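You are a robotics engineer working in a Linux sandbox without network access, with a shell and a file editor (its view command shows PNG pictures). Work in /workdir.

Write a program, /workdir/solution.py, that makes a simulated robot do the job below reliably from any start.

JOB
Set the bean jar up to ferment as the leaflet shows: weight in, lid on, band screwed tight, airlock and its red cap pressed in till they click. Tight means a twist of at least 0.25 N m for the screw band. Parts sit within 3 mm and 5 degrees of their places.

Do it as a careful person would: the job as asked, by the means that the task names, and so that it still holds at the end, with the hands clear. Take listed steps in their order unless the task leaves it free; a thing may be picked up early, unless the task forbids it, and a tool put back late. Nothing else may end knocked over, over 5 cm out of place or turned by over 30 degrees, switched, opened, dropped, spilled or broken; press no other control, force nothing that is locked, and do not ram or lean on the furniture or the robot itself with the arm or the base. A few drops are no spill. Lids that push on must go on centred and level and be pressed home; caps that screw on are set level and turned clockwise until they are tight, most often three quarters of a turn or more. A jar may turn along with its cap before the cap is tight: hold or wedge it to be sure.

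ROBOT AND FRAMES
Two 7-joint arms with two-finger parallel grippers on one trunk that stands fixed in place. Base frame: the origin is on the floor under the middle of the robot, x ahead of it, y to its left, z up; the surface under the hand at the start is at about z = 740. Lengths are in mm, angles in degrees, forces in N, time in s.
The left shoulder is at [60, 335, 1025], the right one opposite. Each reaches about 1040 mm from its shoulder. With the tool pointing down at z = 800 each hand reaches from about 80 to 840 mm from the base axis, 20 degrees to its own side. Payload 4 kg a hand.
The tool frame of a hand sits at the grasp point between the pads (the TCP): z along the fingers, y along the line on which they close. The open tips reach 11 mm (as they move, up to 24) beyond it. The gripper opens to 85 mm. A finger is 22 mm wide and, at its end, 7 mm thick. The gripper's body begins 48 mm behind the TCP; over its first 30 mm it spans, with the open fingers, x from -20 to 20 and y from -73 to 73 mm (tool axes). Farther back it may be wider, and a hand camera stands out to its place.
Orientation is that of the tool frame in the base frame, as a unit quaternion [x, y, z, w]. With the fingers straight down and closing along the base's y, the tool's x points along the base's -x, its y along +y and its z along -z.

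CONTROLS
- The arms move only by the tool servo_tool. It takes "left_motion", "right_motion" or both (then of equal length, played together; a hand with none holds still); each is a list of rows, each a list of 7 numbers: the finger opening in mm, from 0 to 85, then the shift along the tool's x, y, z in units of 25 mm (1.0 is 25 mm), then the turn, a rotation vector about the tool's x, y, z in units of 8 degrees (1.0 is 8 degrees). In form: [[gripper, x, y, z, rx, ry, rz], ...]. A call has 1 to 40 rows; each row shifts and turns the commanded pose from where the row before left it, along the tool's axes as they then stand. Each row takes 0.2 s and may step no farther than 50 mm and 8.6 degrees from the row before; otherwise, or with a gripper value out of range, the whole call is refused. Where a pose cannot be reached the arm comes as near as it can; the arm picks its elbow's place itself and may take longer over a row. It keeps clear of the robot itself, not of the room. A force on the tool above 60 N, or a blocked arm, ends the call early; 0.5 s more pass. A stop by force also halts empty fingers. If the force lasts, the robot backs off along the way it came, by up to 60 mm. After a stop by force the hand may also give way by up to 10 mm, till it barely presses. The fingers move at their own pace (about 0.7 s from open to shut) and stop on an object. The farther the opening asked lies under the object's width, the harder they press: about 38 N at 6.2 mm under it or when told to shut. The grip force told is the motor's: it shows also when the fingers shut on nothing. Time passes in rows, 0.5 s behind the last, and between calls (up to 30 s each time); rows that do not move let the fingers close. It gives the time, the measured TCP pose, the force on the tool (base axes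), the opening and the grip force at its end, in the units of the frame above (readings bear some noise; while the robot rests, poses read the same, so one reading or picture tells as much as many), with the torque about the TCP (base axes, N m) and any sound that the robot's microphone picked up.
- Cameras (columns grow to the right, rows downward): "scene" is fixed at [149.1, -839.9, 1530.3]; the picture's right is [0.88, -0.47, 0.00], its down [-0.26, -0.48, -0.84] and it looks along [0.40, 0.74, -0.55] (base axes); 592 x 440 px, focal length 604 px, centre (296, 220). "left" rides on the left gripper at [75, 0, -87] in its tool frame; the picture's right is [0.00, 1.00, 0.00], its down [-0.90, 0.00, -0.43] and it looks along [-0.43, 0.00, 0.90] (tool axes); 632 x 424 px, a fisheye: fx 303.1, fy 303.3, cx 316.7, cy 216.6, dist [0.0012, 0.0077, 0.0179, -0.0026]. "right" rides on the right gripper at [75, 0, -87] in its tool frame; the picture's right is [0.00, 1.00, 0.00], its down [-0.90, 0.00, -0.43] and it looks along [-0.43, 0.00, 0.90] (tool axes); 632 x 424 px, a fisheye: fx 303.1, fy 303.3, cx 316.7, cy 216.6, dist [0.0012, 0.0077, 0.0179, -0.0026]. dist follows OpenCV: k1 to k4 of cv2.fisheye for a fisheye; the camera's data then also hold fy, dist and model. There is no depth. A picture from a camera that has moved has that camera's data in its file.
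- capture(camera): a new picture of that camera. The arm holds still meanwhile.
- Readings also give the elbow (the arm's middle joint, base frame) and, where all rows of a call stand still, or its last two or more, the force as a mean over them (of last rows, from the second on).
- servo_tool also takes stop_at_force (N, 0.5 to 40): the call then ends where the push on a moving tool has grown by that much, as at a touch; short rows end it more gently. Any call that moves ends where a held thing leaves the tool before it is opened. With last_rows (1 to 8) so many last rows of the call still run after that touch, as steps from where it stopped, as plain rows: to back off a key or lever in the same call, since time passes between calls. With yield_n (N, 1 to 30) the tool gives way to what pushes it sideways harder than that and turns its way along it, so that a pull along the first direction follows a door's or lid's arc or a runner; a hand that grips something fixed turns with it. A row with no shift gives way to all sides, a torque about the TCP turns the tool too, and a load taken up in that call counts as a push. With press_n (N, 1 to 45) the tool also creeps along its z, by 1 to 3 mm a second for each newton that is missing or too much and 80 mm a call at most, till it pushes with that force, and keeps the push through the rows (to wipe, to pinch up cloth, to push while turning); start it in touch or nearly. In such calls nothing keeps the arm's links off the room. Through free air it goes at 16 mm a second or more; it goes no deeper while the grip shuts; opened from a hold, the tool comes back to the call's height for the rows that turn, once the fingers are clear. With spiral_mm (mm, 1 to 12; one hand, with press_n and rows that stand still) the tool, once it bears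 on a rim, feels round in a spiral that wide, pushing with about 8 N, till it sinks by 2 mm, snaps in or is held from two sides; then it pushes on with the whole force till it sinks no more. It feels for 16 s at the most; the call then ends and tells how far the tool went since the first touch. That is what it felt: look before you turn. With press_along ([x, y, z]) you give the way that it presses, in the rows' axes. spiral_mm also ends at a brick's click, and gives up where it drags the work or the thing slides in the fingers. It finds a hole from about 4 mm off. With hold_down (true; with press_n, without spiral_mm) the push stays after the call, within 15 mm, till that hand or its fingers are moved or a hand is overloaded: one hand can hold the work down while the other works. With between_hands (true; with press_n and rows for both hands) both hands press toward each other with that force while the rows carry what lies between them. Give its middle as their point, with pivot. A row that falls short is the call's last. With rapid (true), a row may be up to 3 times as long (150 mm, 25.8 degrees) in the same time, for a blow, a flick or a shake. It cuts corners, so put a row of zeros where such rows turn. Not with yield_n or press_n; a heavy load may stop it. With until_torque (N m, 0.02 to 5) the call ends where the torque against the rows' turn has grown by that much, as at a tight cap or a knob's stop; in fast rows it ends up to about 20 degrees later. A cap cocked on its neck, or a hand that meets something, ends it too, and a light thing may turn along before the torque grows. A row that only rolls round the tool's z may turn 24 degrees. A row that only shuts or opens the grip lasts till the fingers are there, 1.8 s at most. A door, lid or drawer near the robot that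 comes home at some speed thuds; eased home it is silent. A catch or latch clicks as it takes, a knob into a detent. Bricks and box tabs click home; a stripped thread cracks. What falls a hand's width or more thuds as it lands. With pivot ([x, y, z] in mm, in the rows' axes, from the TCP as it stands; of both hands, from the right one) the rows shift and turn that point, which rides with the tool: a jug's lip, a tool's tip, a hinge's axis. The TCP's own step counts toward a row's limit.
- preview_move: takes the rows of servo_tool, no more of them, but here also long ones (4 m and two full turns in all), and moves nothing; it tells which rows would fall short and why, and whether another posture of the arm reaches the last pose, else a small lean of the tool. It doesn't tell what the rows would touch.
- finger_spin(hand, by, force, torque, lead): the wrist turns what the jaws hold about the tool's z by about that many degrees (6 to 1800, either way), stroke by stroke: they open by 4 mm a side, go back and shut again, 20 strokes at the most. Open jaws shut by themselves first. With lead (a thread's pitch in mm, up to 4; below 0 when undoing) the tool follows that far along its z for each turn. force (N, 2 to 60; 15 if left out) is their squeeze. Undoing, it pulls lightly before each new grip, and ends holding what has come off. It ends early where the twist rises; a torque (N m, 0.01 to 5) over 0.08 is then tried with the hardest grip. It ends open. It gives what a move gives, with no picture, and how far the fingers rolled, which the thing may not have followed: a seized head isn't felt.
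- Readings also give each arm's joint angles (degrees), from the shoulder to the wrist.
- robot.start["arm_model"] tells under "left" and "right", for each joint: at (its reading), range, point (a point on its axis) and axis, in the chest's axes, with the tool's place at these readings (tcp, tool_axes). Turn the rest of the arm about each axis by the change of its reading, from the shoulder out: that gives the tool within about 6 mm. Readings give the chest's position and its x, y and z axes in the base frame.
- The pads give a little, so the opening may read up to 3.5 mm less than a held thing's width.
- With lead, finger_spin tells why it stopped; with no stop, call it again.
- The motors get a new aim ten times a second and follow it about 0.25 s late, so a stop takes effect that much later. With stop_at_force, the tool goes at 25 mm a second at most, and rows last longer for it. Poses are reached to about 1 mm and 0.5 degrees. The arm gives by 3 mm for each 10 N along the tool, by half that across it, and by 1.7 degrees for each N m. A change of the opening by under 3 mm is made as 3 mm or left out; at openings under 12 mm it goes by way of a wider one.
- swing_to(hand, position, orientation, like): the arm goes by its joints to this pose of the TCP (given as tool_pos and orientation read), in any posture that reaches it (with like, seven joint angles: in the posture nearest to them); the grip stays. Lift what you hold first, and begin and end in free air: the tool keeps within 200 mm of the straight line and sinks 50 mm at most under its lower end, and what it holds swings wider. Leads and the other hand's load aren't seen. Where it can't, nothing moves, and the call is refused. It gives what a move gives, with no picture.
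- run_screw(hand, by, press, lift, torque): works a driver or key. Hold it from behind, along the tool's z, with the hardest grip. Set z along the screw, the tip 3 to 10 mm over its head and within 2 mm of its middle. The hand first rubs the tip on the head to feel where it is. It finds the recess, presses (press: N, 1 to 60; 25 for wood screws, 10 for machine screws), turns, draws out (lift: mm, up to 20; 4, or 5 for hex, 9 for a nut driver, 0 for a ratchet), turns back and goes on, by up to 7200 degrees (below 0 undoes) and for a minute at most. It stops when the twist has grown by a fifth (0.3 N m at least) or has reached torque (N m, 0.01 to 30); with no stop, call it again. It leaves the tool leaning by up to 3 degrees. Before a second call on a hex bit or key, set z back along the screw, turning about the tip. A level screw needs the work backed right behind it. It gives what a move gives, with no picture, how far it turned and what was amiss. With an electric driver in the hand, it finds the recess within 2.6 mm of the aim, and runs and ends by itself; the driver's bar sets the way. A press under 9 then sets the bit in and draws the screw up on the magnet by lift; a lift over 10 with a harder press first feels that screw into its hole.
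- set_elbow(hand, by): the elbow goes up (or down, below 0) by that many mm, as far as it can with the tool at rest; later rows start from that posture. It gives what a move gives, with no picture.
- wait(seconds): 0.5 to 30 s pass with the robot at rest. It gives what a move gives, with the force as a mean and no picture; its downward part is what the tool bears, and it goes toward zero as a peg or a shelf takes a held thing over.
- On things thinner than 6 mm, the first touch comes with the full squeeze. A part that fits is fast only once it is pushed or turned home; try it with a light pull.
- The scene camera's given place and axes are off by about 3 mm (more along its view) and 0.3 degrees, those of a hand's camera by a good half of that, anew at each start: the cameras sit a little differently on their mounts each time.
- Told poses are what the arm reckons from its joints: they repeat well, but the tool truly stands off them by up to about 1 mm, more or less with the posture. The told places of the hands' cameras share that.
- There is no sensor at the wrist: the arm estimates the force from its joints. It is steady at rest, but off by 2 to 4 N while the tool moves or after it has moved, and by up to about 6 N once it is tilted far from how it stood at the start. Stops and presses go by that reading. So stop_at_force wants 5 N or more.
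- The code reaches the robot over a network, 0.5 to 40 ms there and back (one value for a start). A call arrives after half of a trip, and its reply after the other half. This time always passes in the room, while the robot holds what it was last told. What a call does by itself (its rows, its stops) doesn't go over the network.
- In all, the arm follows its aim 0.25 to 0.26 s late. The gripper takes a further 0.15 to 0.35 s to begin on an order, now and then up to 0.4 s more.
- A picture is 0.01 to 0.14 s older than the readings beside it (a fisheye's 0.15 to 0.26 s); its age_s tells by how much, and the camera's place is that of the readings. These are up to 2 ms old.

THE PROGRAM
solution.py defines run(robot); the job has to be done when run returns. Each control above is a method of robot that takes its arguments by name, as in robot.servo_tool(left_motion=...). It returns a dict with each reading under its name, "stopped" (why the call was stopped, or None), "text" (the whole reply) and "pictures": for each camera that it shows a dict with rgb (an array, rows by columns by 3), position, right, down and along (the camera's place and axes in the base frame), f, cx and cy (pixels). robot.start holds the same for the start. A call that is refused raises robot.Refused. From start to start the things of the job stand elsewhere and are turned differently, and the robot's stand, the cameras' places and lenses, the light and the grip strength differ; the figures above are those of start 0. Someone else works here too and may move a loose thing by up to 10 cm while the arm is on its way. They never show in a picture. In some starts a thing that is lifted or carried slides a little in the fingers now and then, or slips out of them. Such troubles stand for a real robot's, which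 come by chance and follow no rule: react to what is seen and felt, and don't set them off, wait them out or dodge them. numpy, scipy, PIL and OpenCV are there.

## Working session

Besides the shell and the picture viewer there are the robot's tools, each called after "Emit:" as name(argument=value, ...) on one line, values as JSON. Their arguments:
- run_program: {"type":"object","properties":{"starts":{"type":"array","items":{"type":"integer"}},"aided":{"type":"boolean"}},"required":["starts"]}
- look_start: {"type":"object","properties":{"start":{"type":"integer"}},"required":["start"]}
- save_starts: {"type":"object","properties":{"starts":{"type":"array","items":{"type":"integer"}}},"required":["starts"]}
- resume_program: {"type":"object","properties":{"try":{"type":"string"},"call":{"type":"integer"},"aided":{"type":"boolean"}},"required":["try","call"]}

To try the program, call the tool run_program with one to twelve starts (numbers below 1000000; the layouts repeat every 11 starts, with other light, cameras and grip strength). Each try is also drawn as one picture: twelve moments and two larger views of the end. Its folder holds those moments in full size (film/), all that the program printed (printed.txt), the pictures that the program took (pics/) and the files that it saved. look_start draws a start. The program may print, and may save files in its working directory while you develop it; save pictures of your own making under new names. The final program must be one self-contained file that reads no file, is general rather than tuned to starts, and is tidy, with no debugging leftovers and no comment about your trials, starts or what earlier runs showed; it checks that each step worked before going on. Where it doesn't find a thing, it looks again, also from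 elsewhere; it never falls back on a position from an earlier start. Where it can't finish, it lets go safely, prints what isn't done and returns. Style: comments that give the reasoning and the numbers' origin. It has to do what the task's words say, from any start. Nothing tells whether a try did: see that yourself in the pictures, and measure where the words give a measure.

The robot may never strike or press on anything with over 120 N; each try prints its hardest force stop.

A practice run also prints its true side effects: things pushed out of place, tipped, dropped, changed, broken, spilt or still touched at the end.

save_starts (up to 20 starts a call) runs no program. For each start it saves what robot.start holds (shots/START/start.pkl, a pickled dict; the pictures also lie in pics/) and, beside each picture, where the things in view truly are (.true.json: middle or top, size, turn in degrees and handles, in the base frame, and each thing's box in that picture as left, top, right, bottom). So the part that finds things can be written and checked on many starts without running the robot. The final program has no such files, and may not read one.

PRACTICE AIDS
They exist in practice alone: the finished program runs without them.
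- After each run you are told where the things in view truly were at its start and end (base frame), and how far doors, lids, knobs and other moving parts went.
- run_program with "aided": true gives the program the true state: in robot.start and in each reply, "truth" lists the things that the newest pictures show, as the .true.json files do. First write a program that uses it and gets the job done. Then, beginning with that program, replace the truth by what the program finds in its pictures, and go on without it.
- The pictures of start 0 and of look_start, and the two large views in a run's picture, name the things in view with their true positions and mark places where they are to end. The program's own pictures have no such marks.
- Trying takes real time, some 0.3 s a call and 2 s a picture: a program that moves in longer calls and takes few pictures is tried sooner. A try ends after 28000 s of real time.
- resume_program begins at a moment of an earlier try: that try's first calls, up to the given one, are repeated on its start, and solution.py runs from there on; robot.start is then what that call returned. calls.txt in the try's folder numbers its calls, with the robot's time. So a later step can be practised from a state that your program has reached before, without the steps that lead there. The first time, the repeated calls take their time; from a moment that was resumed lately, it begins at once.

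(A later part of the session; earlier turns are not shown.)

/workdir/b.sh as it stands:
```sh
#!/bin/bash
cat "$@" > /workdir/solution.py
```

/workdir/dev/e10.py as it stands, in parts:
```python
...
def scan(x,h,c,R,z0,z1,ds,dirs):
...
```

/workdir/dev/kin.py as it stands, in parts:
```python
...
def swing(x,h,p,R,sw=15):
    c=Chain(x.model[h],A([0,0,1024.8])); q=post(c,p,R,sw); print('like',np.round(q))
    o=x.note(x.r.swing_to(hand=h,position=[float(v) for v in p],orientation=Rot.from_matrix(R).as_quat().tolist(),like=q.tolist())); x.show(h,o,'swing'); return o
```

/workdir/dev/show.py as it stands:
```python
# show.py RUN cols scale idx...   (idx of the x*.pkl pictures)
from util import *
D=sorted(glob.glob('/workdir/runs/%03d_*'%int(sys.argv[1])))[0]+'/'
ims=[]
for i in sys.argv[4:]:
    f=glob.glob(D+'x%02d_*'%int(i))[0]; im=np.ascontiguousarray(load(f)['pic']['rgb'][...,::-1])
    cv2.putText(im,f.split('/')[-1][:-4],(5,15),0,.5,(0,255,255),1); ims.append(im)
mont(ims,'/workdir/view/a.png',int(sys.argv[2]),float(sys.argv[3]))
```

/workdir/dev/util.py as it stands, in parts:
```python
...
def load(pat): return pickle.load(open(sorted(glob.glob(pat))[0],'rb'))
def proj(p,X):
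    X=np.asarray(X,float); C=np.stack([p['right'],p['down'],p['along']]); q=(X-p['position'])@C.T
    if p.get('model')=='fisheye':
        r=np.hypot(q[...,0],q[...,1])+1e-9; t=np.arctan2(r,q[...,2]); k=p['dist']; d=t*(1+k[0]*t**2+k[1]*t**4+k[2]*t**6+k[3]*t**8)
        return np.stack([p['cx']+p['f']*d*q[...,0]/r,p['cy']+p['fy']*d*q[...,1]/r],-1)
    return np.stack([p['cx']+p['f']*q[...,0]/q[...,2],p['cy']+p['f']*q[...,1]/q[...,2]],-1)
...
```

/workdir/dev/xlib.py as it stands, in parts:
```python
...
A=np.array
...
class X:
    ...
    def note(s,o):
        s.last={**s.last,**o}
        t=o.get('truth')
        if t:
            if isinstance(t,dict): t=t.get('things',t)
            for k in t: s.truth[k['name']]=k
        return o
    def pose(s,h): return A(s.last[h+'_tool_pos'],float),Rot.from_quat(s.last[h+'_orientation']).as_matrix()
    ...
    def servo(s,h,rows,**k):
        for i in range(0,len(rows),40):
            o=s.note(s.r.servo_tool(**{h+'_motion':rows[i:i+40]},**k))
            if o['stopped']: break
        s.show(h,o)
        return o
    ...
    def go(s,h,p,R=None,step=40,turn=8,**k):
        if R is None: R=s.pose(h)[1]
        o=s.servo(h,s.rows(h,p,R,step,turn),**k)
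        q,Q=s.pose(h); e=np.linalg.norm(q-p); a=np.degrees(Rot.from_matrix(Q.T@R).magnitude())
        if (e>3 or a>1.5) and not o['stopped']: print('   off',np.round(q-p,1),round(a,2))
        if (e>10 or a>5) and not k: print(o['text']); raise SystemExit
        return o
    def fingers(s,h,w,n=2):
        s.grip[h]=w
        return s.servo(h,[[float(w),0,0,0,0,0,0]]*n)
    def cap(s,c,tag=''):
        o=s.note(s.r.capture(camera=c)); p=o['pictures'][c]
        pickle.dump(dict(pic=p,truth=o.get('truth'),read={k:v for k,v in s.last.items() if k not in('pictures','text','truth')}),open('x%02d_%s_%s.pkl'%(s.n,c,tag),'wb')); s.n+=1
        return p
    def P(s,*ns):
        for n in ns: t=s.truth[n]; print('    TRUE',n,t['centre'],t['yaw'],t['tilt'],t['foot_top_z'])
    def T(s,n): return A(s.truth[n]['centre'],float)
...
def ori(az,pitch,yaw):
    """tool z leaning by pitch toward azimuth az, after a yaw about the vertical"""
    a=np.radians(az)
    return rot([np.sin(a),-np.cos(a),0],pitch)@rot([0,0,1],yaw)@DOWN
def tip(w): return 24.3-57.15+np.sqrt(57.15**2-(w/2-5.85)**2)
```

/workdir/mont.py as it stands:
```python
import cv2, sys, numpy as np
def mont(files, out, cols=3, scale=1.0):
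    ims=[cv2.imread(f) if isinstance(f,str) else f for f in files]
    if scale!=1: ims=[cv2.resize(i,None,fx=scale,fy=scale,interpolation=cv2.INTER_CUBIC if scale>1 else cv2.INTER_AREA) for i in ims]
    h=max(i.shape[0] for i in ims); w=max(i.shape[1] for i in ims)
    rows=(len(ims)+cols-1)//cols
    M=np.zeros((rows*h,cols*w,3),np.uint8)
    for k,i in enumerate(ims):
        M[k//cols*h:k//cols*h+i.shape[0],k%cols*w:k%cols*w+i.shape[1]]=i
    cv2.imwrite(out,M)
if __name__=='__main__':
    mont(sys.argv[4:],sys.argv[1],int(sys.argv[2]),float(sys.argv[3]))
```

Emit:
resume_program(try="013_start9", call=238, aided=true)

```text
start 9: the program ran to its end; ended at 524 s after 104 calls; force stops 0; side effects: none; picture: runs/014_start9/film.png
truly, at the start (base frame, mm): bean jar middle [690.0, -15.0, 807.0], turned -83.0 degrees; pickle weight middle [704.0, 149.0, 761.0], turned -20.0 degrees; vented lid middle [732.0, 269.0, 759.0], turned 105.0 degrees; screw band middle [604.0, 129.0, 757.0], turned -35.0 degrees; airlock middle [575.0, -249.0, 764.0], turned 36.0 degrees; airlock cap middle [662.0, -168.0, 755.0], turned -97.0 degrees; pale green peg board middle [681.0, -252.0, 754.0], turned -97.0 degrees; pale green board middle [664.0, 195.0, 744.0], turned -78.0 degrees
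truly, at the end (base frame, mm): bean jar middle [500.0, -38.0, 807.0], turned -82.0 degrees; pickle weight middle [501.0, -38.0, 855.0], turned -20.0 degrees; vented lid middle [500.0, -37.0, 880.0], turned 108.0 degrees; screw band middle [500.0, -38.0, 871.0], turned -64.0 degrees; airlock middle [500.0, -37.0, 930.0], turned -114.0 degrees; airlock cap middle [662.0, -168.0, 755.0], turned -97.0 degrees; pale green peg board middle [681.0, -252.0, 754.0], turned -97.0 degrees; pale green board middle [664.0, 195.0, 744.0], turned -78.0 degrees
0.6 0.7 0.8] True None
  scan [0.3 0.9 0. ] -3 stop [0.5, 0.2, 951.4] dF [1.5 1.1 1.4] True None
  scan [0.3 0.9 0. ] -2 stop [0.4, 0.3, 943.9] dF [ 0.4  1.3 -5.2] True None
  scan [0.3 0.9 0. ] -1 stop [-0.1, -0.3, 945.9] dF [ 0.4 -0.3  2. ] True None
  scan [0.3 0.9 0. ] 0 stop [-0.4, -0.9, 945.5] dF [-1.1 -2.4  1.8] True None
  scan [0.3 0.9 0. ] 1 stop [-0.6, -0.4, 946.3] dF [ 2.5 -2.7  3.1] True None
  scan [0.3 0.9 0. ] 2 stop [-0.2, -0.3, 950.8] dF [ 1.1 -1.6  0.3] True None
  scan [0.3 0.9 0. ] 3 stop [-0.1, 0.2, 952.2] dF [ 1.1 -0.5  2.1] True None
  scan [0.3 0.9 0. ] 4 stop [-0.0, 0.8, 952.7] dF [-0.9  0.7  1.2] True None
  scan [ 0.9 -0.3  0. ] -4 stop [-0.4, -0.2, 952.7] dF [-0.9  0.1  1.2] True None
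  scan [ 0.9 -0.3  0. ] -3 stop [0.4, -0.4, 951.3] dF [ 0.7 -1.  -0.2] True None
  scan [ 0.9 -0.3  0. ] -2 stop [0.1, 0.3, 950.9] dF [ 0.9 -0.8  2.1] True None
  scan [ 0.9 -0.3  0. ] -1 stop [0.5, -0.4, 944.2] dF [ 1.   0.4 -1.7] True None
  scan [ 0.9 -0.3  0. ] 0 stop [-0.5, -0.4, 943.8] dF [ 1.1  0.  -5. ] True None
  scan [ 0.9 -0.3  0. ] 1 stop [-1.1, 0.5, 946.5] dF [-0.8 -1.4  1.5] True None
  scan [ 0.9 -0.3  0. ] 2 stop [-0.3, 0.7, 950.2] dF [0.  0.3 2. ] True None
  scan [ 0.9 -0.3  0. ] 3 stop [-1.2, 1.0, 951.0] dF [-0.4 -0.2  0.1] True None
  scan [ 0.9 -0.3  0. ] 4 stop [0.2, 0.5, 952.7] dF [-0.1  0.   0.9] True None
    TRUE airlock [504.0, -38.0, 946.0] -113.0 0 [899.0, 992.0]
    TRUE vented lid [500.0, -37.0, 880.0] 108.0 0 [869.0, 892.0]
 right t 513.3 pos [496.6, -48.1, 959.9] F [2.8, 0.1, 0.9] T [-0.26, 0.25, 0.16] w 31.6 33.4 J [-20, 58, -25, 127, 74, -69, 8]  
    TRUE airlock [500.0, -37.0, 946.0] -114.0 0 [899.0, 992.0]
    TRUE vented lid [500.0, -37.0, 880.0] 108.0 0 [869.0, 892.0]
 right t 516.0 pos [496.0, -48.8, 943.7] F [1.9, 1.6, -3.7] T [-0.5, 0.25, 0.04] w 31.6 34.0 J [-20, 60, -25, 126, 74, -70, 10] stopped in row 11 (right hand): the force on the tool changed by as much as was asked; the commanded pose now  
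    TRUE airlock [500.0, -38.0, 930.0] -114.0 0 [883.0, 976.0]
    TRUE vented lid [500.0, -38.0, 881.0] 108.0 0 [869.0, 892.0]
 right t 518.0 pos [496.2, -48.2, 944.3] F [2.1, 2.5, 2.0] T [-0.53, 0.26, 0.03] w 45.2 0.1 J [-20, 60, -25, 126, 74, -70, 10]  
    TRUE airlock [500.0, -37.0, 930.0] -114.0 0 [883.0, 977.0]
    TRUE vented lid [500.0, -37.0, 880.0] 108.0 0 [869.0, 892.0]
    TRUE airlock [500.0, -37.0, 930.0] -114.0 0 [883.0, 977.0]
    TRUE vented lid [500.0, -37.0, 880.0] 108.0 0 [869.0, 892.0]
```

```bash
cd /workdir; grep -E "scan|TRUE|swing|Error" runs/014*/printed.txt | cut -c1-190; rm -f view/a.png; ls runs/014*/*.pkl; cd dev; python3 show.py 14 3 0.85 1 2 3 4 5 7 9 11 13
```

```text
swing left t 400.6 pos [424.2, 70.7, 988.3] F [1.0, 0.1, -0.5] T [-0.32, -0.19, -0.14] w 85.2 0.1 J [-29, 15, -49, 139, 55, -24, 159]  
swing right t 408.2 pos [583.7, -261.4, 925.0] F [-1.2, -0.4, -1.8] T [-0.03, -0.27, -0.02] w 84.8 0.0 J [-5, 37, -21, 79, 14, 66, -74]  
    TRUE airlock [575.0, -249.0, 824.0] 32.0 90 [807.0, 841.0]
swing right t 424.9 pos [472.2, -113.7, 973.3] F [2.9, 2.4, -1.1] T [0.01, 0.24, 0.13] w 32.0 33.5 J [-26, 53, -17, 130, 85, -76, 3]  
    TRUE airlock [500.0, -37.0, 950.0] -113.0 1 [903.0, 997.0]
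    TRUE vented lid [500.0, -37.0, 880.0] 107.0 0 [869.0, 892.0]
  scan [0.3 0.9 0. ] -4 stop [0.0, 0.3, 952.5] dF [0.6 0.7 0.8] True None
  scan [0.3 0.9 0. ] -3 stop [0.5, 0.2, 951.4] dF [1.5 1.1 1.4] True None
  scan [0.3 0.9 0. ] -2 stop [0.4, 0.3, 943.9] dF [ 0.4  1.3 -5.2] True None
  scan [0.3 0.9 0. ] -1 stop [-0.1, -0.3, 945.9] dF [ 0.4 -0.3  2. ] True None
  scan [0.3 0.9 0. ] 0 stop [-0.4, -0.9, 945.5] dF [-1.1 -2.4  1.8] True None
  scan [0.3 0.9 0. ] 1 stop [-0.6, -0.4, 946.3] dF [ 2.5 -2.7  3.1] True None
  scan [0.3 0.9 0. ] 2 stop [-0.2, -0.3, 950.8] dF [ 1.1 -1.6  0.3] True None
  scan [0.3 0.9 0. ] 3 stop [-0.1, 0.2, 952.2] dF [ 1.1 -0.5  2.1] True None
  scan [0.3 0.9 0. ] 4 stop [-0.0, 0.8, 952.7] dF [-0.9  0.7  1.2] True None
  scan [ 0.9 -0.3  0. ] -4 stop [-0.4, -0.2, 952.7] dF [-0.9  0.1  1.2] True None
  scan [ 0.9 -0.3  0. ] -3 stop [0.4, -0.4, 951.3] dF [ 0.7 -1.  -0.2] True None
  scan [ 0.9 -0.3  0. ] -2 stop [0.1, 0.3, 950.9] dF [ 0.9 -0.8  2.1] True None
  scan [ 0.9 -0.3  0. ] -1 stop [0.5, -0.4, 944.2] dF [ 1.   0.4 -1.7] True None
  scan [ 0.9 -0.3  0. ] 0 stop [-0.5, -0.4, 943.8] dF [ 1.1  0.  -5. ] True None
  scan [ 0.9 -0.3  0. ] 1 stop [-1.1, 0.5, 946.5] dF [-0.8 -1.4  1.5] True None
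  scan [ 0.9 -0.3  0. ] 2 stop [-0.3, 0.7, 950.2] dF [0.  0.3 2. ] True None
  scan [ 0.9 -0.3  0. ] 3 stop [-1.2, 1.0, 951.0] dF [-0.4 -0.2  0.1] True None
  scan [ 0.9 -0.3  0. ] 4 stop [0.2, 0.5, 952.7] dF [-0.1  0.   0.9] True None
    TRUE airlock [504.0, -38.0, 946.0] -113.0 0 [899.0, 992.0]
    TRUE vented lid [500.0, -37.0, 880.0] 108.0 0 [869.0, 892.0]
    TRUE airlock [500.0, -37.0, 946.0] -114.0 0 [899.0, 992.0]
    TRUE vented lid [500.0, -37.0, 880.0] 108.0 0 [869.0, 892.0]
    TRUE airlock [500.0, -38.0, 930.0] -114.0 0 [883.0, 976.0]
    TRUE vented lid [500.0, -38.0, 881.0] 108.0 0 [869.0, 892.0]
    TRUE airlock [500.0, -37.0, 930.0] -114.0 0 [883.0, 977.0]
    TRUE vented lid [500.0, -37.0, 880.0] 108.0 0 [869.0, 892.0]
    TRUE airlock [500.0, -37.0, 930.0] -114.0 0 [883.0, 977.0]
    TRUE vented lid [500.0, -37.0, 880.0] 108.0 0 [869.0, 892.0]
runs/014_start9/x00_right_air.pkl
runs/014_start9/x01_right_air.pkl
runs/014_start9/x02_right_held.pkl
runs/014_start9/x03_right_pre.pkl
runs/014_start9/x04_right_pre.pkl
runs/014_start9/x05_left_pre.pkl
runs/014_start9/x06_left_pre.pkl
runs/014_start9/x07_right_pre.pkl
runs/014_start9/x08_left_pre.pkl
runs/014_start9/x09_right_in.pkl
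runs/014_start9/x10_left_in.pkl
runs/014_start9/x11_right_open.pkl
runs/014_start9/x12_left_open.pkl
runs/014_start9/x13_left_open.pkl
```

View /workdir/view/a.png

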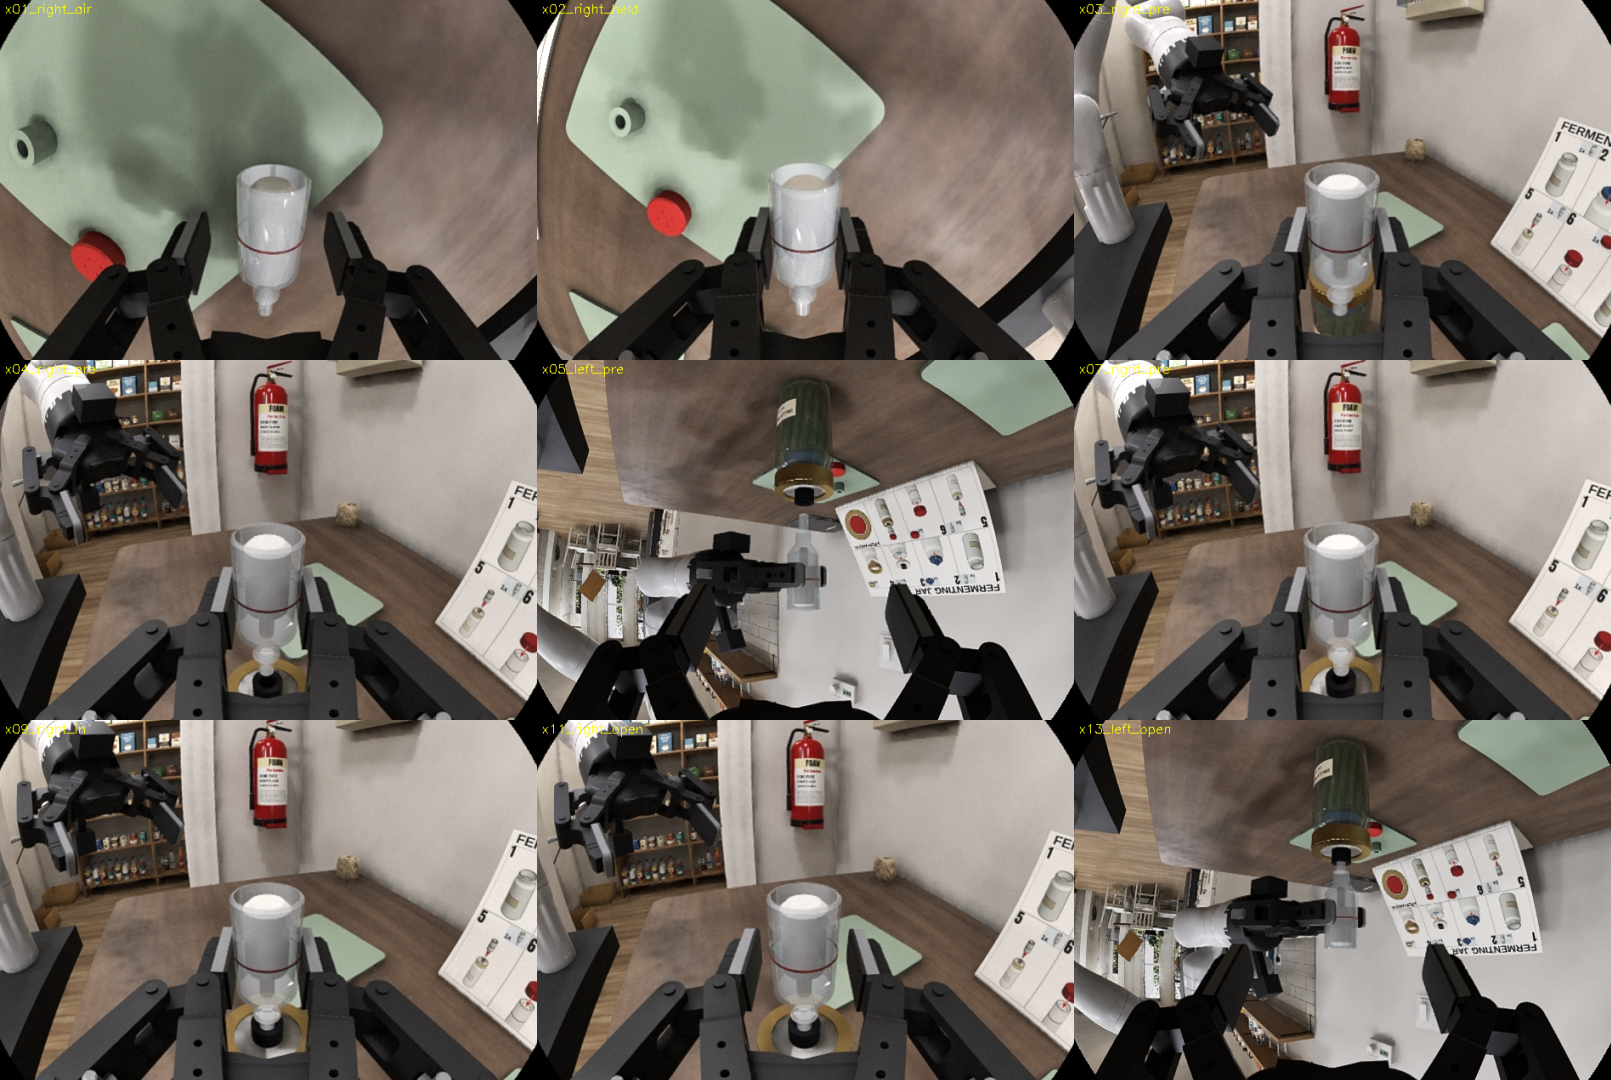

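```bash
cd /workdir; python3 - <<'E'
s=open('dev/e10.py').read()
s=s[:s.index('def run')]+'''
def push(x,h,R,lim=50):
    z0=x.pose(h)[0][2]; n=0
    for i in range(22):
        o=x.note(x.r.servo_tool(**{h+'_motion':[[x.grip[h],0,0,.08,0,0,0]]})); n+=1
        print('  push',n*2,o[h+'_tool_pos'],o[h+'_contact_force'],o[h+'_gripper_width'],o.get('heard'),o['stopped'])
        if o.get('heard') or o[h+'_contact_force'][2]>lim: break
    o=x.servo(h,[[x.grip[h],0,0,-.08,0,0,0]]*(n+3))
def run(robot):
    x=X(robot); Z=A([0,0,1.]); x.grip={'left':85,'right':60}
    x.go('left',[400,200,1080],ori(-55,30,-55)); 
    h='right'; x.fingers(h,60,1); p,R=x.pose(h); x.go(h,p-70*R[:,2]+10*Z,R,step=20); x.go(h,p-100*R[:,2]+60*Z,R)
    J=A([500,-37.5,0.]); R=ori(0,0,-160)
    swing(x,h,[500,-200,1050],R); x.go(h,J+1050*Z,R); x.cap(h,'top'); x.go(h,J+1020*Z,R); x.cap(h,'top'); x.P('airlock')
    x.fingers(h,22,1); x.go(h,J+1008*Z,R); x.go(h,J+985*Z,R,step=2,stop_at_force=6); x.P('airlock')
    push(x,h,R); x.go(h,J+1020*Z,R); x.fingers(h,85,1); x.cap(h,'top'); x.P('airlock','bean jar')
    t=A([662,-168,755.]); g=A([t[0],t[1],751+tip(38)])
    x.go(h,[600,-150,1020],R); x.go(h,g+150*Z,R); x.grip[h]=65
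    x.go(h,g+60*Z,R); x.cap(h,'cap'); x.go(h,g,R,step=15); x.cap(h,'cap'); x.fingers(h,0,1); x.go(h,g+60*Z,R,step=15); x.cap(h,'held'); x.P('airlock cap')
    x.go(h,[620,-150,1030],R); 
    x.go(h,J+1040*Z,R); x.cap(h,'pre'); x.go(h,J+1020*Z,R); x.cap(h,'pre');x.P('airlock','airlock cap'); x.go(h,J+1000*Z,R,step=10); x.cap(h,'pre'); x.P('airlock','airlock cap')
    scan(x,h,J,R,1000,980,(-4,-3,-2,-1,0,1,2,3,4),([1,0,0],[0,1,0]))
    x.cap(h,'pre'); x.P('airlock','airlock cap')
    c=x.pose(h)[0]+(x.T('airlock')-x.T('airlock cap'))*[1,1,0]; x.go(h,c,R,step=5)
    x.go(h,c-25*Z,R,step=2,stop_at_force=10); x.cap(h,'on'); x.P('airlock','airlock cap')
    x.fingers(h,55,1); x.go(h,[c[0],c[1],1020],R,step=10); x.cap(h,'on'); x.P('airlock','airlock cap')
    x.fingers(h,14,1); x.go(h,[c[0],c[1],1005],R); x.go(h,[c[0],c[1],985],R,step=2,stop_at_force=6)
    push(x,h,R); x.go(h,J+1030*Z,R); x.fingers(h,85,1); x.cap(h,'top'); x.P('airlock','airlock cap','bean jar')
'''
open('dev/e11.py','w').write(s)
E
./b.sh dev/xlib.py dev/kin.py dev/model9.py dev/e11.py; tail -1 runs/014*/calls.txt
```

```text
342 523.6 s capture
```

Emit:
resume_program(try="014_start9", call=342, aided=true)

```text
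start 9: the program ran to its end; ended at 700 s after 133 calls; force stops 0; side effects: ferment airlock on the floor; ferment cap is still touched; picture: runs/015_start9/film.png
truly, at the start (base frame, mm): bean jar middle [690.0, -15.0, 807.0], turned -83.0 degrees; pickle weight middle [704.0, 149.0, 761.0], turned -20.0 degrees; vented lid middle [732.0, 269.0, 759.0], turned 105.0 degrees; screw band middle [604.0, 129.0, 757.0], turned -35.0 degrees; airlock middle [575.0, -249.0, 764.0], turned 36.0 degrees; airlock cap middle [662.0, -168.0, 755.0], turned -97.0 degrees; pale green peg board middle [681.0, -252.0, 754.0], turned -97.0 degrees; pale green board middle [664.0, 195.0, 744.0], turned -78.0 degrees
truly, at the end (base frame, mm): bean jar middle [501.0, -34.0, 807.0], turned -83.0 degrees; pickle weight middle [501.0, -34.0, 855.0], turned -21.0 degrees; vented lid middle [501.0, -33.0, 880.0], turned 107.0 degrees; screw band middle [501.0, -34.0, 871.0], turned -65.0 degrees; airlock cap middle [506.0, 223.0, 974.0], turned -97.0 degrees; pale green board middle [664.0, 195.0, 744.0], turned -78.0 degrees
-4 stop [0.6, 0.6, 979.5] dF [-1.9  0.5  0.3] False None
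  scan [1 0 0] -3 stop [0.5, -0.1, 979.7] dF [ 1.3 -1.6  2.4] False None
  scan [1 0 0] -2 stop [0.4, 0.8, 980.0] dF [0.7 0.  0.6] False None
  scan [1 0 0] -1 stop [0.0, -0.5, 980.3] dF [ 1.  -0.7  2.3] False None
  scan [1 0 0] 0 stop [-0.3, -0.1, 980.0] dF [0.5 1.1 1.1] False None
  scan [1 0 0] 1 stop [0.9, 0.1, 980.1] dF [1.  0.6 1.4] False None
  scan [1 0 0] 2 stop [-0.3, -0.9, 978.7] dF [0.7 0.2 1.8] False None
  scan [1 0 0] 3 stop [0.0, 0.4, 979.3] dF [-1.3  1.   0.1] False None
  scan [1 0 0] 4 stop [-0.4, 1.3, 980.7] dF [ 1.  -2.   0.9] False None
  scan [0 1 0] -4 stop [-0.3, -0.5, 979.9] dF [ 0.2  0.6 -1.7] False None
  scan [0 1 0] -3 stop [0.2, 0.0, 980.3] dF [-1.5  0.4  2.5] False None
  scan [0 1 0] -2 stop [0.3, -0.5, 980.5] dF [-0.5  0.4  1.9] False None
  scan [0 1 0] -1 stop [0.6, 0.4, 980.4] dF [-1.1 -1.2  0. ] False None
  scan [0 1 0] 0 stop [0.7, 1.1, 979.7] dF [0.  0.  1.1] False None
  scan [0 1 0] 1 stop [-0.1, 0.2, 980.3] dF [-0.1  0.4  0.6] False None
  scan [0 1 0] 2 stop [0.2, -0.3, 979.1] dF [0.9 0.4 0.1] False None
  scan [0 1 0] 3 stop [0.3, -0.3, 979.6] dF [-3.1 -1.3  0.9] False None
  scan [0 1 0] 4 stop [-0.9, 0.0, 980.3] dF [0.  0.8 1.6] False None
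    TRUE airlock [578.0, 1000.0, 16.0] -91.0 90 [-6.0, 38.0]
    TRUE airlock cap [499.0, -32.0, 983.0] -97.0 0 [976.0, 991.0]
 right t 700.3 pos [505.6, 221.3, 991.0] F [-1.1, -0.6, 1.3] T [0.17, -0.24, 0.01] w 38.4 33.5 J [51, 67, 16, 1, -15, 106, -30]  
   off [ -72.9 -777.8   -9.7] 4.91
time: 700.3
left_tool_pos: [400.0, 199.8, 1079.9]
left_orientation: [0.447, 0.856, -0.119, 0.23]
left_contact_force: [0.5, -0.3, -0.2]
left_ft_torque: [-0.09, 0.2, 0.2]
left_gripper_width: 85.2
left_grasp_force: 0.1
left_joint angles: [-59.9, -9.6, -50.4, 112.9, 141.6, -64.3, 78.6]
left_elbow: [16.1, 269.1, 1439.0]
right_tool_pos: [505.6, 221.3, 991.0]
right_orientation: [0.984, 0.175, 0.034, -0.026]
right_contact_force: [-1.1, -0.6, 1.3]
right_ft_torque: [0.17, -0.24, 0.01]
right_gripper_width: 38.4
right_grasp_force: 33.5
right_joint angles: [51.3, 67.1, 16.2, 1.6, -15.7, 106.4, -30.6]
right_elbow: [306.7, -29.9, 1187.1]
right hand out of reach, approached as far as the arm can: row 2 (row 2: joint 4 at its end (1 is at the shoulder); short by 7.0 mm and 0.0 degrees)
right joints allow a turn about the tool's z of: [140.0, -200.0]
chest position: [0.1, 0.1, 1024.9]
chest axes: [[1.0, 0.0, 0.0], [0.0, 1.0, 0.0], [0.0, 0.0, 1.0]]
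```

```bash
cd /workdir; grep -E "scan|TRUE|swing|Error|push" runs/015*/printed.txt | cut -c1-150; rm -f view/a.png; python3 - <<'E'
import sys; sys.path.insert(0,'dev')
from util import *
ims=[]
for f in sorted(glob.glob('runs/015_start9/x*.pkl')):
    d=pickle.load(open(f,'rb')); im=np.ascontiguousarray(d['pic']['rgb'][...,::-1])
    im=im[100:400,166:466].copy(); cv2.putText(im,f.split('/')[-1][:-4],(5,15),0,.5,(0,255,255),1); ims.append(im)
mont(ims,'view/a.png',5,1.0)
E
```

```text
swing right t 536.9 pos [500.1, -199.8, 1050.1] F [0.4, -0.7, -0.7] T [0.14, 0.02, -0.02] w 60.0 0.1 J [-2, 23, -29, 78, 11, 80, -6]  
    TRUE airlock [578.0, 1000.0, 16.0] -91.0 90 [-6.0, 38.0]
    TRUE airlock [578.0, 1000.0, 16.0] -91.0 90 [-6.0, 38.0]
  push 2 [501.0, -37.7, 981.6] [-2.3, -0.4, 0.8] 22.0 None None
  push 4 [501.2, -37.4, 980.6] [-1.2, 0.1, 0.9] 22.0 None None
  push 6 [501.0, -37.7, 978.2] [-1.4, -0.3, 0.1] 22.0 None None
  push 8 [501.1, -37.6, 976.2] [-0.5, 0.1, 1.3] 22.0 None None
  push 10 [501.1, -37.7, 974.1] [-1.5, 0.1, 0.6] 22.0 None None
  push 12 [501.3, -37.6, 972.1] [-2.5, -0.3, 0.6] 22.0 None None
  push 14 [501.3, -37.7, 970.7] [-2.2, -0.3, 0.9] 22.0 None None
  push 16 [501.4, -37.7, 968.3] [-0.8, -0.2, 1.1] 22.0 None None
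  push 18 [501.2, -37.6, 966.2] [-1.1, 0.1, 0.7] 22.0 None None
  push 20 [501.1, -37.6, 963.9] [-0.9, 0.0, 0.6] 22.0 None None
  push 22 [501.2, -37.4, 962.4] [-1.3, 0.1, 0.4] 22.0 None None
  push 24 [501.2, -37.6, 960.1] [-1.0, -1.2, 0.7] 22.0 None None
  push 26 [501.2, -37.6, 958.1] [-0.9, 0.6, 1.3] 22.0 None None
  push 28 [501.2, -37.5, 955.7] [-1.6, 0.2, 0.1] 22.0 None None
  push 30 [501.5, -37.2, 954.7] [-0.4, 0.6, 1.3] 22.0 None None
  push 32 [501.1, -37.6, 952.3] [-0.8, 0.3, 0.2] 22.0 None None
  push 34 [501.2, -37.3, 950.4] [-2.5, 0.4, 1.6] 22.0 None None
  push 36 [501.1, -37.4, 948.1] [-0.6, 0.3, 0.3] 22.0 None None
  push 38 [501.1, -37.4, 946.0] [-1.5, 0.0, 1.0] 22.0 None None
  push 40 [500.9, -37.7, 943.7] [-2.1, -0.2, 0.8] 22.0 None None
  push 42 [501.1, -37.6, 942.7] [-0.6, 0.0, 1.7] 22.0 None None
  push 44 [501.0, -37.4, 940.2] [-0.5, 0.3, 0.5] 22.0 None None
    TRUE airlock [578.0, 1000.0, 16.0] -91.0 90 [-6.0, 38.0]
    TRUE bean jar [501.0, -34.0, 807.0] -83.0 0 [740.0, 875.0]
    TRUE airlock cap [662.0, -167.0, 817.0] -97.0 0 [810.0, 825.0]
    TRUE airlock [578.0, 1000.0, 16.0] -91.0 90 [-6.0, 38.0]
    TRUE airlock cap [500.0, -37.0, 1004.0] -97.0 0 [996.0, 1011.0]
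    TRUE airlock [578.0, 1000.0, 16.0] -91.0 90 [-6.0, 38.0]
    TRUE airlock cap [500.0, -38.0, 982.0] -97.0 0 [974.0, 989.0]
  scan [1 0 0] -4 stop [0.6, 0.6, 979.5] dF [-1.9  0.5  0.3] False None
  scan [1 0 0] -3 stop [0.5, -0.1, 979.7] dF [ 1.3 -1.6  2.4] False None
  scan [1 0 0] -2 stop [0.4, 0.8, 980.0] dF [0.7 0.  0.6] False None
  scan [1 0 0] -1 stop [0.0, -0.5, 980.3] dF [ 1.  -0.7  2.3] False None
  scan [1 0 0] 0 stop [-0.3, -0.1, 980.0] dF [0.5 1.1 1.1] False None
  scan [1 0 0] 1 stop [0.9, 0.1, 980.1] dF [1.  0.6 1.4] False None
  scan [1 0 0] 2 stop [-0.3, -0.9, 978.7] dF [0.7 0.2 1.8] False None
  scan [1 0 0] 3 stop [0.0, 0.4, 979.3] dF [-1.3  1.   0.1] False None
  scan [1 0 0] 4 stop [-0.4, 1.3, 980.7] dF [ 1.  -2.   0.9] False None
  scan [0 1 0] -4 stop [-0.3, -0.5, 979.9] dF [ 0.2  0.6 -1.7] False None
  scan [0 1 0] -3 stop [0.2, 0.0, 980.3] dF [-1.5  0.4  2.5] False None
  scan [0 1 0] -2 stop [0.3, -0.5, 980.5] dF [-0.5  0.4  1.9] False None
  scan [0 1 0] -1 stop [0.6, 0.4, 980.4] dF [-1.1 -1.2  0. ] False None
  scan [0 1 0] 0 stop [0.7, 1.1, 979.7] dF [0.  0.  1.1] False None
  scan [0 1 0] 1 stop [-0.1, 0.2, 980.3] dF [-0.1  0.4  0.6] False None
  scan [0 1 0] 2 stop [0.2, -0.3, 979.1] dF [0.9 0.4 0.1] False None
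  scan [0 1 0] 3 stop [0.3, -0.3, 979.6] dF [-3.1 -1.3  0.9] False None
  scan [0 1 0] 4 stop [-0.9, 0.0, 980.3] dF [0.  0.8 1.6] False None
    TRUE airlock [578.0, 1000.0, 16.0] -91.0 90 [-6.0, 38.0]
    TRUE airlock cap [499.0, -32.0, 983.0] -97.0 0 [976.0, 991.0]
```

View /workdir/view/a.png

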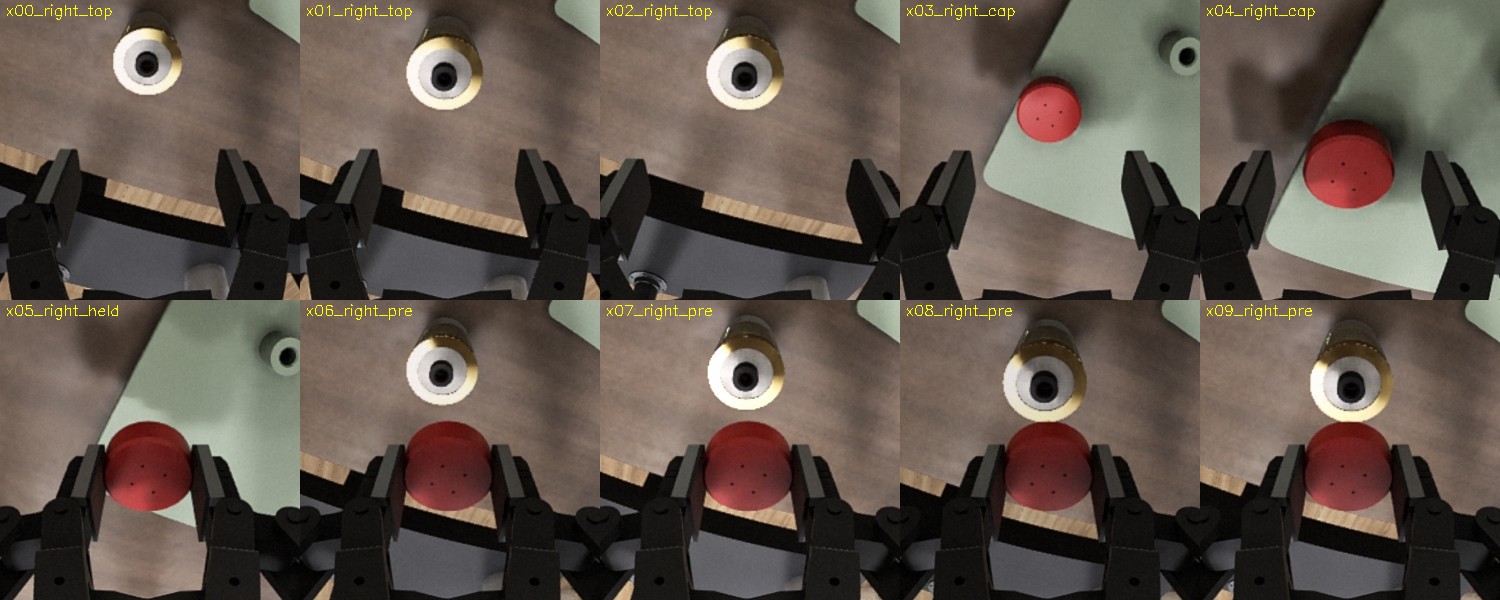

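```bash
cd /workdir; head -12 runs/015*/printed.txt | cut -c1-220; ls runs/015*/film; rm -f view/a.png; python3 mont.py view/a.png 4 0.6 $(ls runs/015*/film/*.png | head -4)
```

```text
 left t 525.0 pos [399.6, 201.4, 1080.2] F [0.6, -1.0, -0.2] T [0.03, -0.03, 0.03] w 85.2 0.1 J [-60, -9, -50, 113, 141, -64, 78]  
 right t 526.1 pos [496.5, -48.4, 952.8] F [3.8, 0.6, 1.3] T [-0.25, 0.22, 0.42] w 60.0 0.1 J [-20, 59, -25, 127, 74, -69, 9]  
 right t 527.4 pos [472.0, -114.5, 963.3] F [3.6, 2.1, 1.1] T [-0.39, 0.31, 0.14] w 60.0 0.0 J [-30, 56, -22, 130, 86, -72, 5]  
 right t 528.4 pos [461.1, -141.5, 1013.0] F [3.1, 1.1, -0.3] T [-0.18, 0.07, 0.25] w 60.0 0.0 J [-36, 47, -22, 132, 90, -73, -2]  
like [ -3.  24. -30.  79.  12.  80.  -7.]
swing right t 536.9 pos [500.1, -199.8, 1050.1] F [0.4, -0.7, -0.7] T [0.14, 0.02, -0.02] w 60.0 0.1 J [-2, 23, -29, 78, 11, 80, -6]  
 right t 538.5 pos [499.6, -37.7, 1050.1] F [-2.1, -1.1, 0.4] T [0.16, -0.33, -0.05] w 60.0 0.1 J [18, 33, -30, 63, 16, 86, -24]  
 right t 539.2 pos [500.3, -37.6, 1020.0] F [0.1, -1.0, 0.1] T [0.23, 0.02, -0.06] w 60.0 0.1 J [18, 34, -29, 67, 16, 81, -25]  
    TRUE airlock [578.0, 1000.0, 16.0] -91.0 90 [-6.0, 38.0]
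 right t 540.6 pos [500.3, -37.6, 1019.9] F [0.2, -0.9, 0.0] T [0.22, 0.05, -0.05] w 22.0 0.1 J [18, 34, -29, 67, 16, 81, -25]  
 right t 541.3 pos [499.2, -37.7, 1008.8] F [-1.6, -0.7, -0.2] T [0.15, -0.2, -0.14] w 22.0 0.0 J [17, 34, -29, 69, 16, 79, -25]  
 right t 544.2 pos [500.7, -37.9, 984.2] F [-2.1, -0.9, 1.0] T [0.08, -0.39, -0.06] w 22.0 0.0 J [17, 35, -29, 72, 16, 75, -25]  
00_387s.png
01_408s.png
02_430s.png
03_454s.png
04_478s.png
05_503s.png
06_566s.png
07_597s.png
08_630s.png
09_664s.png
10_699s.png
11_700s.png
```

View /workdir/view/a.png

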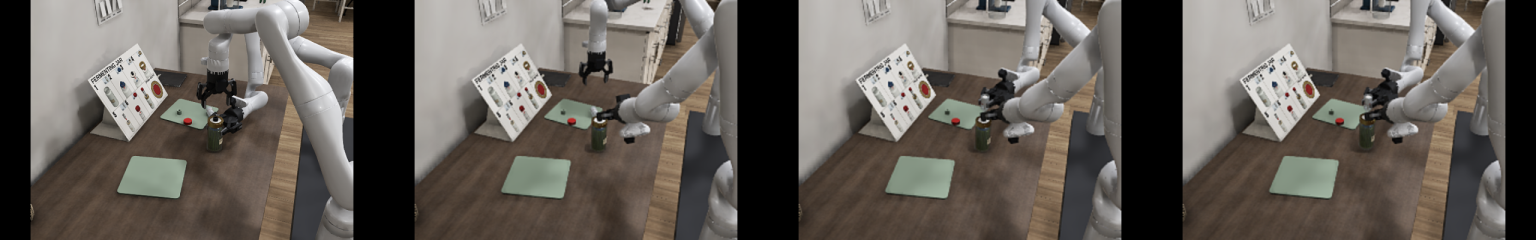

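```bash
cd /workdir; python3 - <<'E'
s=open('dev/e11.py').read()
s=s[:s.index('def run')]+'''
def run(robot):
    x=X(robot); Z=A([0,0,1.]); x.grip={'left':85,'right':60}
    def chk(): x.cap('scene'); x.P('airlock','bean jar'); print(x.last['right_tool_pos'],x.last['right_gripper_width'])
    chk()
    x.go('left',[400,200,1080],ori(-55,30,-55)); chk()
    h='right'; x.fingers(h,60,1); chk(); p,R=x.pose(h); x.go(h,p-70*R[:,2]+10*Z,R,step=20); chk(); x.go(h,p-100*R[:,2]+60*Z,R); chk()
    J=A([500,-37.5,0.]); R=ori(0,0,-160)
    swing(x,h,[500,-200,1050],R); chk()
'''
open('dev/e12.py','w').write(s)
E
./b.sh dev/xlib.py dev/kin.py dev/model9.py dev/e12.py
```

```text
(no output)
```

Emit:
resume_program(try="014_start9", call=342, aided=true)

```text
start 9: the program crashed; ended at 522 s after 1 calls; force stops 0; side effects: ferment airlock on the floor; picture: runs/016_start9/film.png
truly, at the start (base frame, mm): bean jar middle [690.0, -15.0, 807.0], turned -83.0 degrees; pickle weight middle [704.0, 149.0, 761.0], turned -20.0 degrees; vented lid middle [732.0, 269.0, 759.0], turned 105.0 degrees; screw band middle [604.0, 129.0, 757.0], turned -35.0 degrees; airlock middle [575.0, -249.0, 764.0], turned 36.0 degrees; airlock cap middle [662.0, -168.0, 755.0], turned -97.0 degrees; pale green peg board middle [681.0, -252.0, 754.0], turned -97.0 degrees; pale green board middle [664.0, 195.0, 744.0], turned -78.0 degrees
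truly, at the end (base frame, mm): bean jar middle [501.0, -34.0, 807.0], turned -83.0 degrees; pickle weight middle [501.0, -34.0, 855.0], turned -21.0 degrees; vented lid middle [501.0, -33.0, 880.0], turned 107.0 degrees; screw band middle [501.0, -34.0, 871.0], turned -65.0 degrees; airlock cap middle [662.0, -168.0, 755.0], turned -97.0 degrees; pale green peg board middle [681.0, -252.0, 754.0], turned -97.0 degrees; pale green board middle [664.0, 195.0, 744.0], turned -78.0 degrees
Traceback (most recent call last):
  File "solution.py", line 128, in run
    chk()
    ~~~^^
  File "solution.py", line 127, in chk
    def chk(): x.cap('scene'); x.P('airlock','bean jar'); print(x.last['right_tool_pos'],x.last['right_gripper_width'])
                               ~~~^^^^^^^^^^^^^^^^^^^^^^
  File "solution.py", line 54, in P
    for n in ns: t=s.truth[n]; print('    TRUE',n,t['centre'],t['yaw'],t['tilt'],t['foot_top_z'])
                   ~~~~~~~^^^
KeyError: 'airlock'
```

```bash
cd /workdir; cat runs/016*/printed.txt | cut -c1-170; rm -f view/a.png; python3 mont.py view/a.png 4 0.65 runs/016*/film/*.png
```

```text
Traceback (most recent call last):
  File "solution.py", line 128, in run
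    chk()
    ~~~^^
  File "solution.py", line 127, in chk
    def chk(): x.cap('scene'); x.P('airlock','bean jar'); print(x.last['right_tool_pos'],x.last['right_gripper_width'])
                               ~~~^^^^^^^^^^^^^^^^^^^^^^
  File "solution.py", line 54, in P
    for n in ns: t=s.truth[n]; print('    TRUE',n,t['centre'],t['yaw'],t['tilt'],t['foot_top_z'])
                   ~~~~~~~^^^
KeyError: 'airlock'
```

```bash
cd /workdir; mkdir -p src; cat > dev/cs.py <<'E'
from util import *
import json
np.set_printoptions(precision=2,suppress=True,linewidth=200)
def samp(p,X):
    m=proj(p,X); ok=(m[:,0]>40)&(m[:,0]<590)&(m[:,1]>2)&(m[:,1]<420)
    m=m[ok].round().astype(int); return p['rgb'][m[:,1],m[:,0]].astype(float)
def ab(c): c=c+4; return np.c_[np.log(c[:,0]/c[:,1]),np.log(c[:,2]/c[:,1]),np.log(c.mean(1))]
for n in range(20):
    s=pickle.load(open('/workdir/shots/%d/start.pkl'%n,'rb'))
    for cam in('left','right'):
        p=s['pictures'][cam]; T={t['name']:t for t in json.load(open('/workdir/shots/%d/pics/000_%s.true.json'%(n,cam)))['things']}
        g=np.mgrid[300:800:10,-400:400:10].reshape(2,-1).T; c=samp(p,np.c_[g,np.full(len(g),740)])
        t=np.median(ab(c),0); out=[n,cam[0],'tab',t]
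        b=T['pale green board' if cam=='left' else 'pale green peg board']['centre']
        g=np.mgrid[-70:70:5,-70:70:5].reshape(2,-1).T; v=ab(samp(p,np.c_[g+b[:2],np.full(len(g),748)])); v=v[v[:,2]>t[2]]
        out+=['brd',np.median(v,0)-t]
        k='vented lid' if cam=='left' else 'airlock'
        if k in T:
            a=np.arange(0,6.28,.2); r=19 if cam=='left' else 5; c=A(T[k]['centre']); v=ab(samp(p,c+np.c_[r*np.cos(a),r*np.sin(a),0*a-2])); out+=[k[:3],np.median(v,0)-t]
        k='screw band' if cam=='left' else 'bean jar'
        if k in T:
            a=np.arange(0,6.28,.2); r=26 if cam=='left' else 12; c=A(T[k]['centre']); v=ab(samp(p,c+np.c_[r*np.cos(a),r*np.sin(a),0*a+7])); out+=[k[:3],np.median(v,0)-t]
        if n<14: print(*out)
E
cd dev; python3 cs.py
```

```text
0 l tab [ 0.21 -0.18  4.46] brd [-0.26  0.02  0.58] ven [-0.18  0.15  0.92] scr [-0.07 -0.22  0.59]
0 r tab [ 0.2  -0.15  4.51] brd [-0.26  0.01  0.45] air [-0.19  0.16  0.76] bea [-0.28 -0.19 -0.21]
1 l tab [ 0.19 -0.17  4.46] brd [-0.25  0.    0.59] ven [-0.17  0.14  0.94] scr [-0.17 -0.07  0.92]
1 r tab [ 0.23 -0.24  4.38] brd [-0.27  0.02  0.59] air [-0.21  0.18  0.84] bea [-0.27 -0.15 -0.29]Traceback (most recent call last):
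  File "/workdir/dev/cs.py", line 14, in <module>
    b=T['pale green board' if cam=='left' else 'pale green peg board']['centre']
      ~^^^^^^^^^^^^^^^^^^^^^^^^^^^^^^^^^^^^^^^^^^^^^^^^^^^^^^^^^^^^^^^
KeyError: 'pale green board'
```

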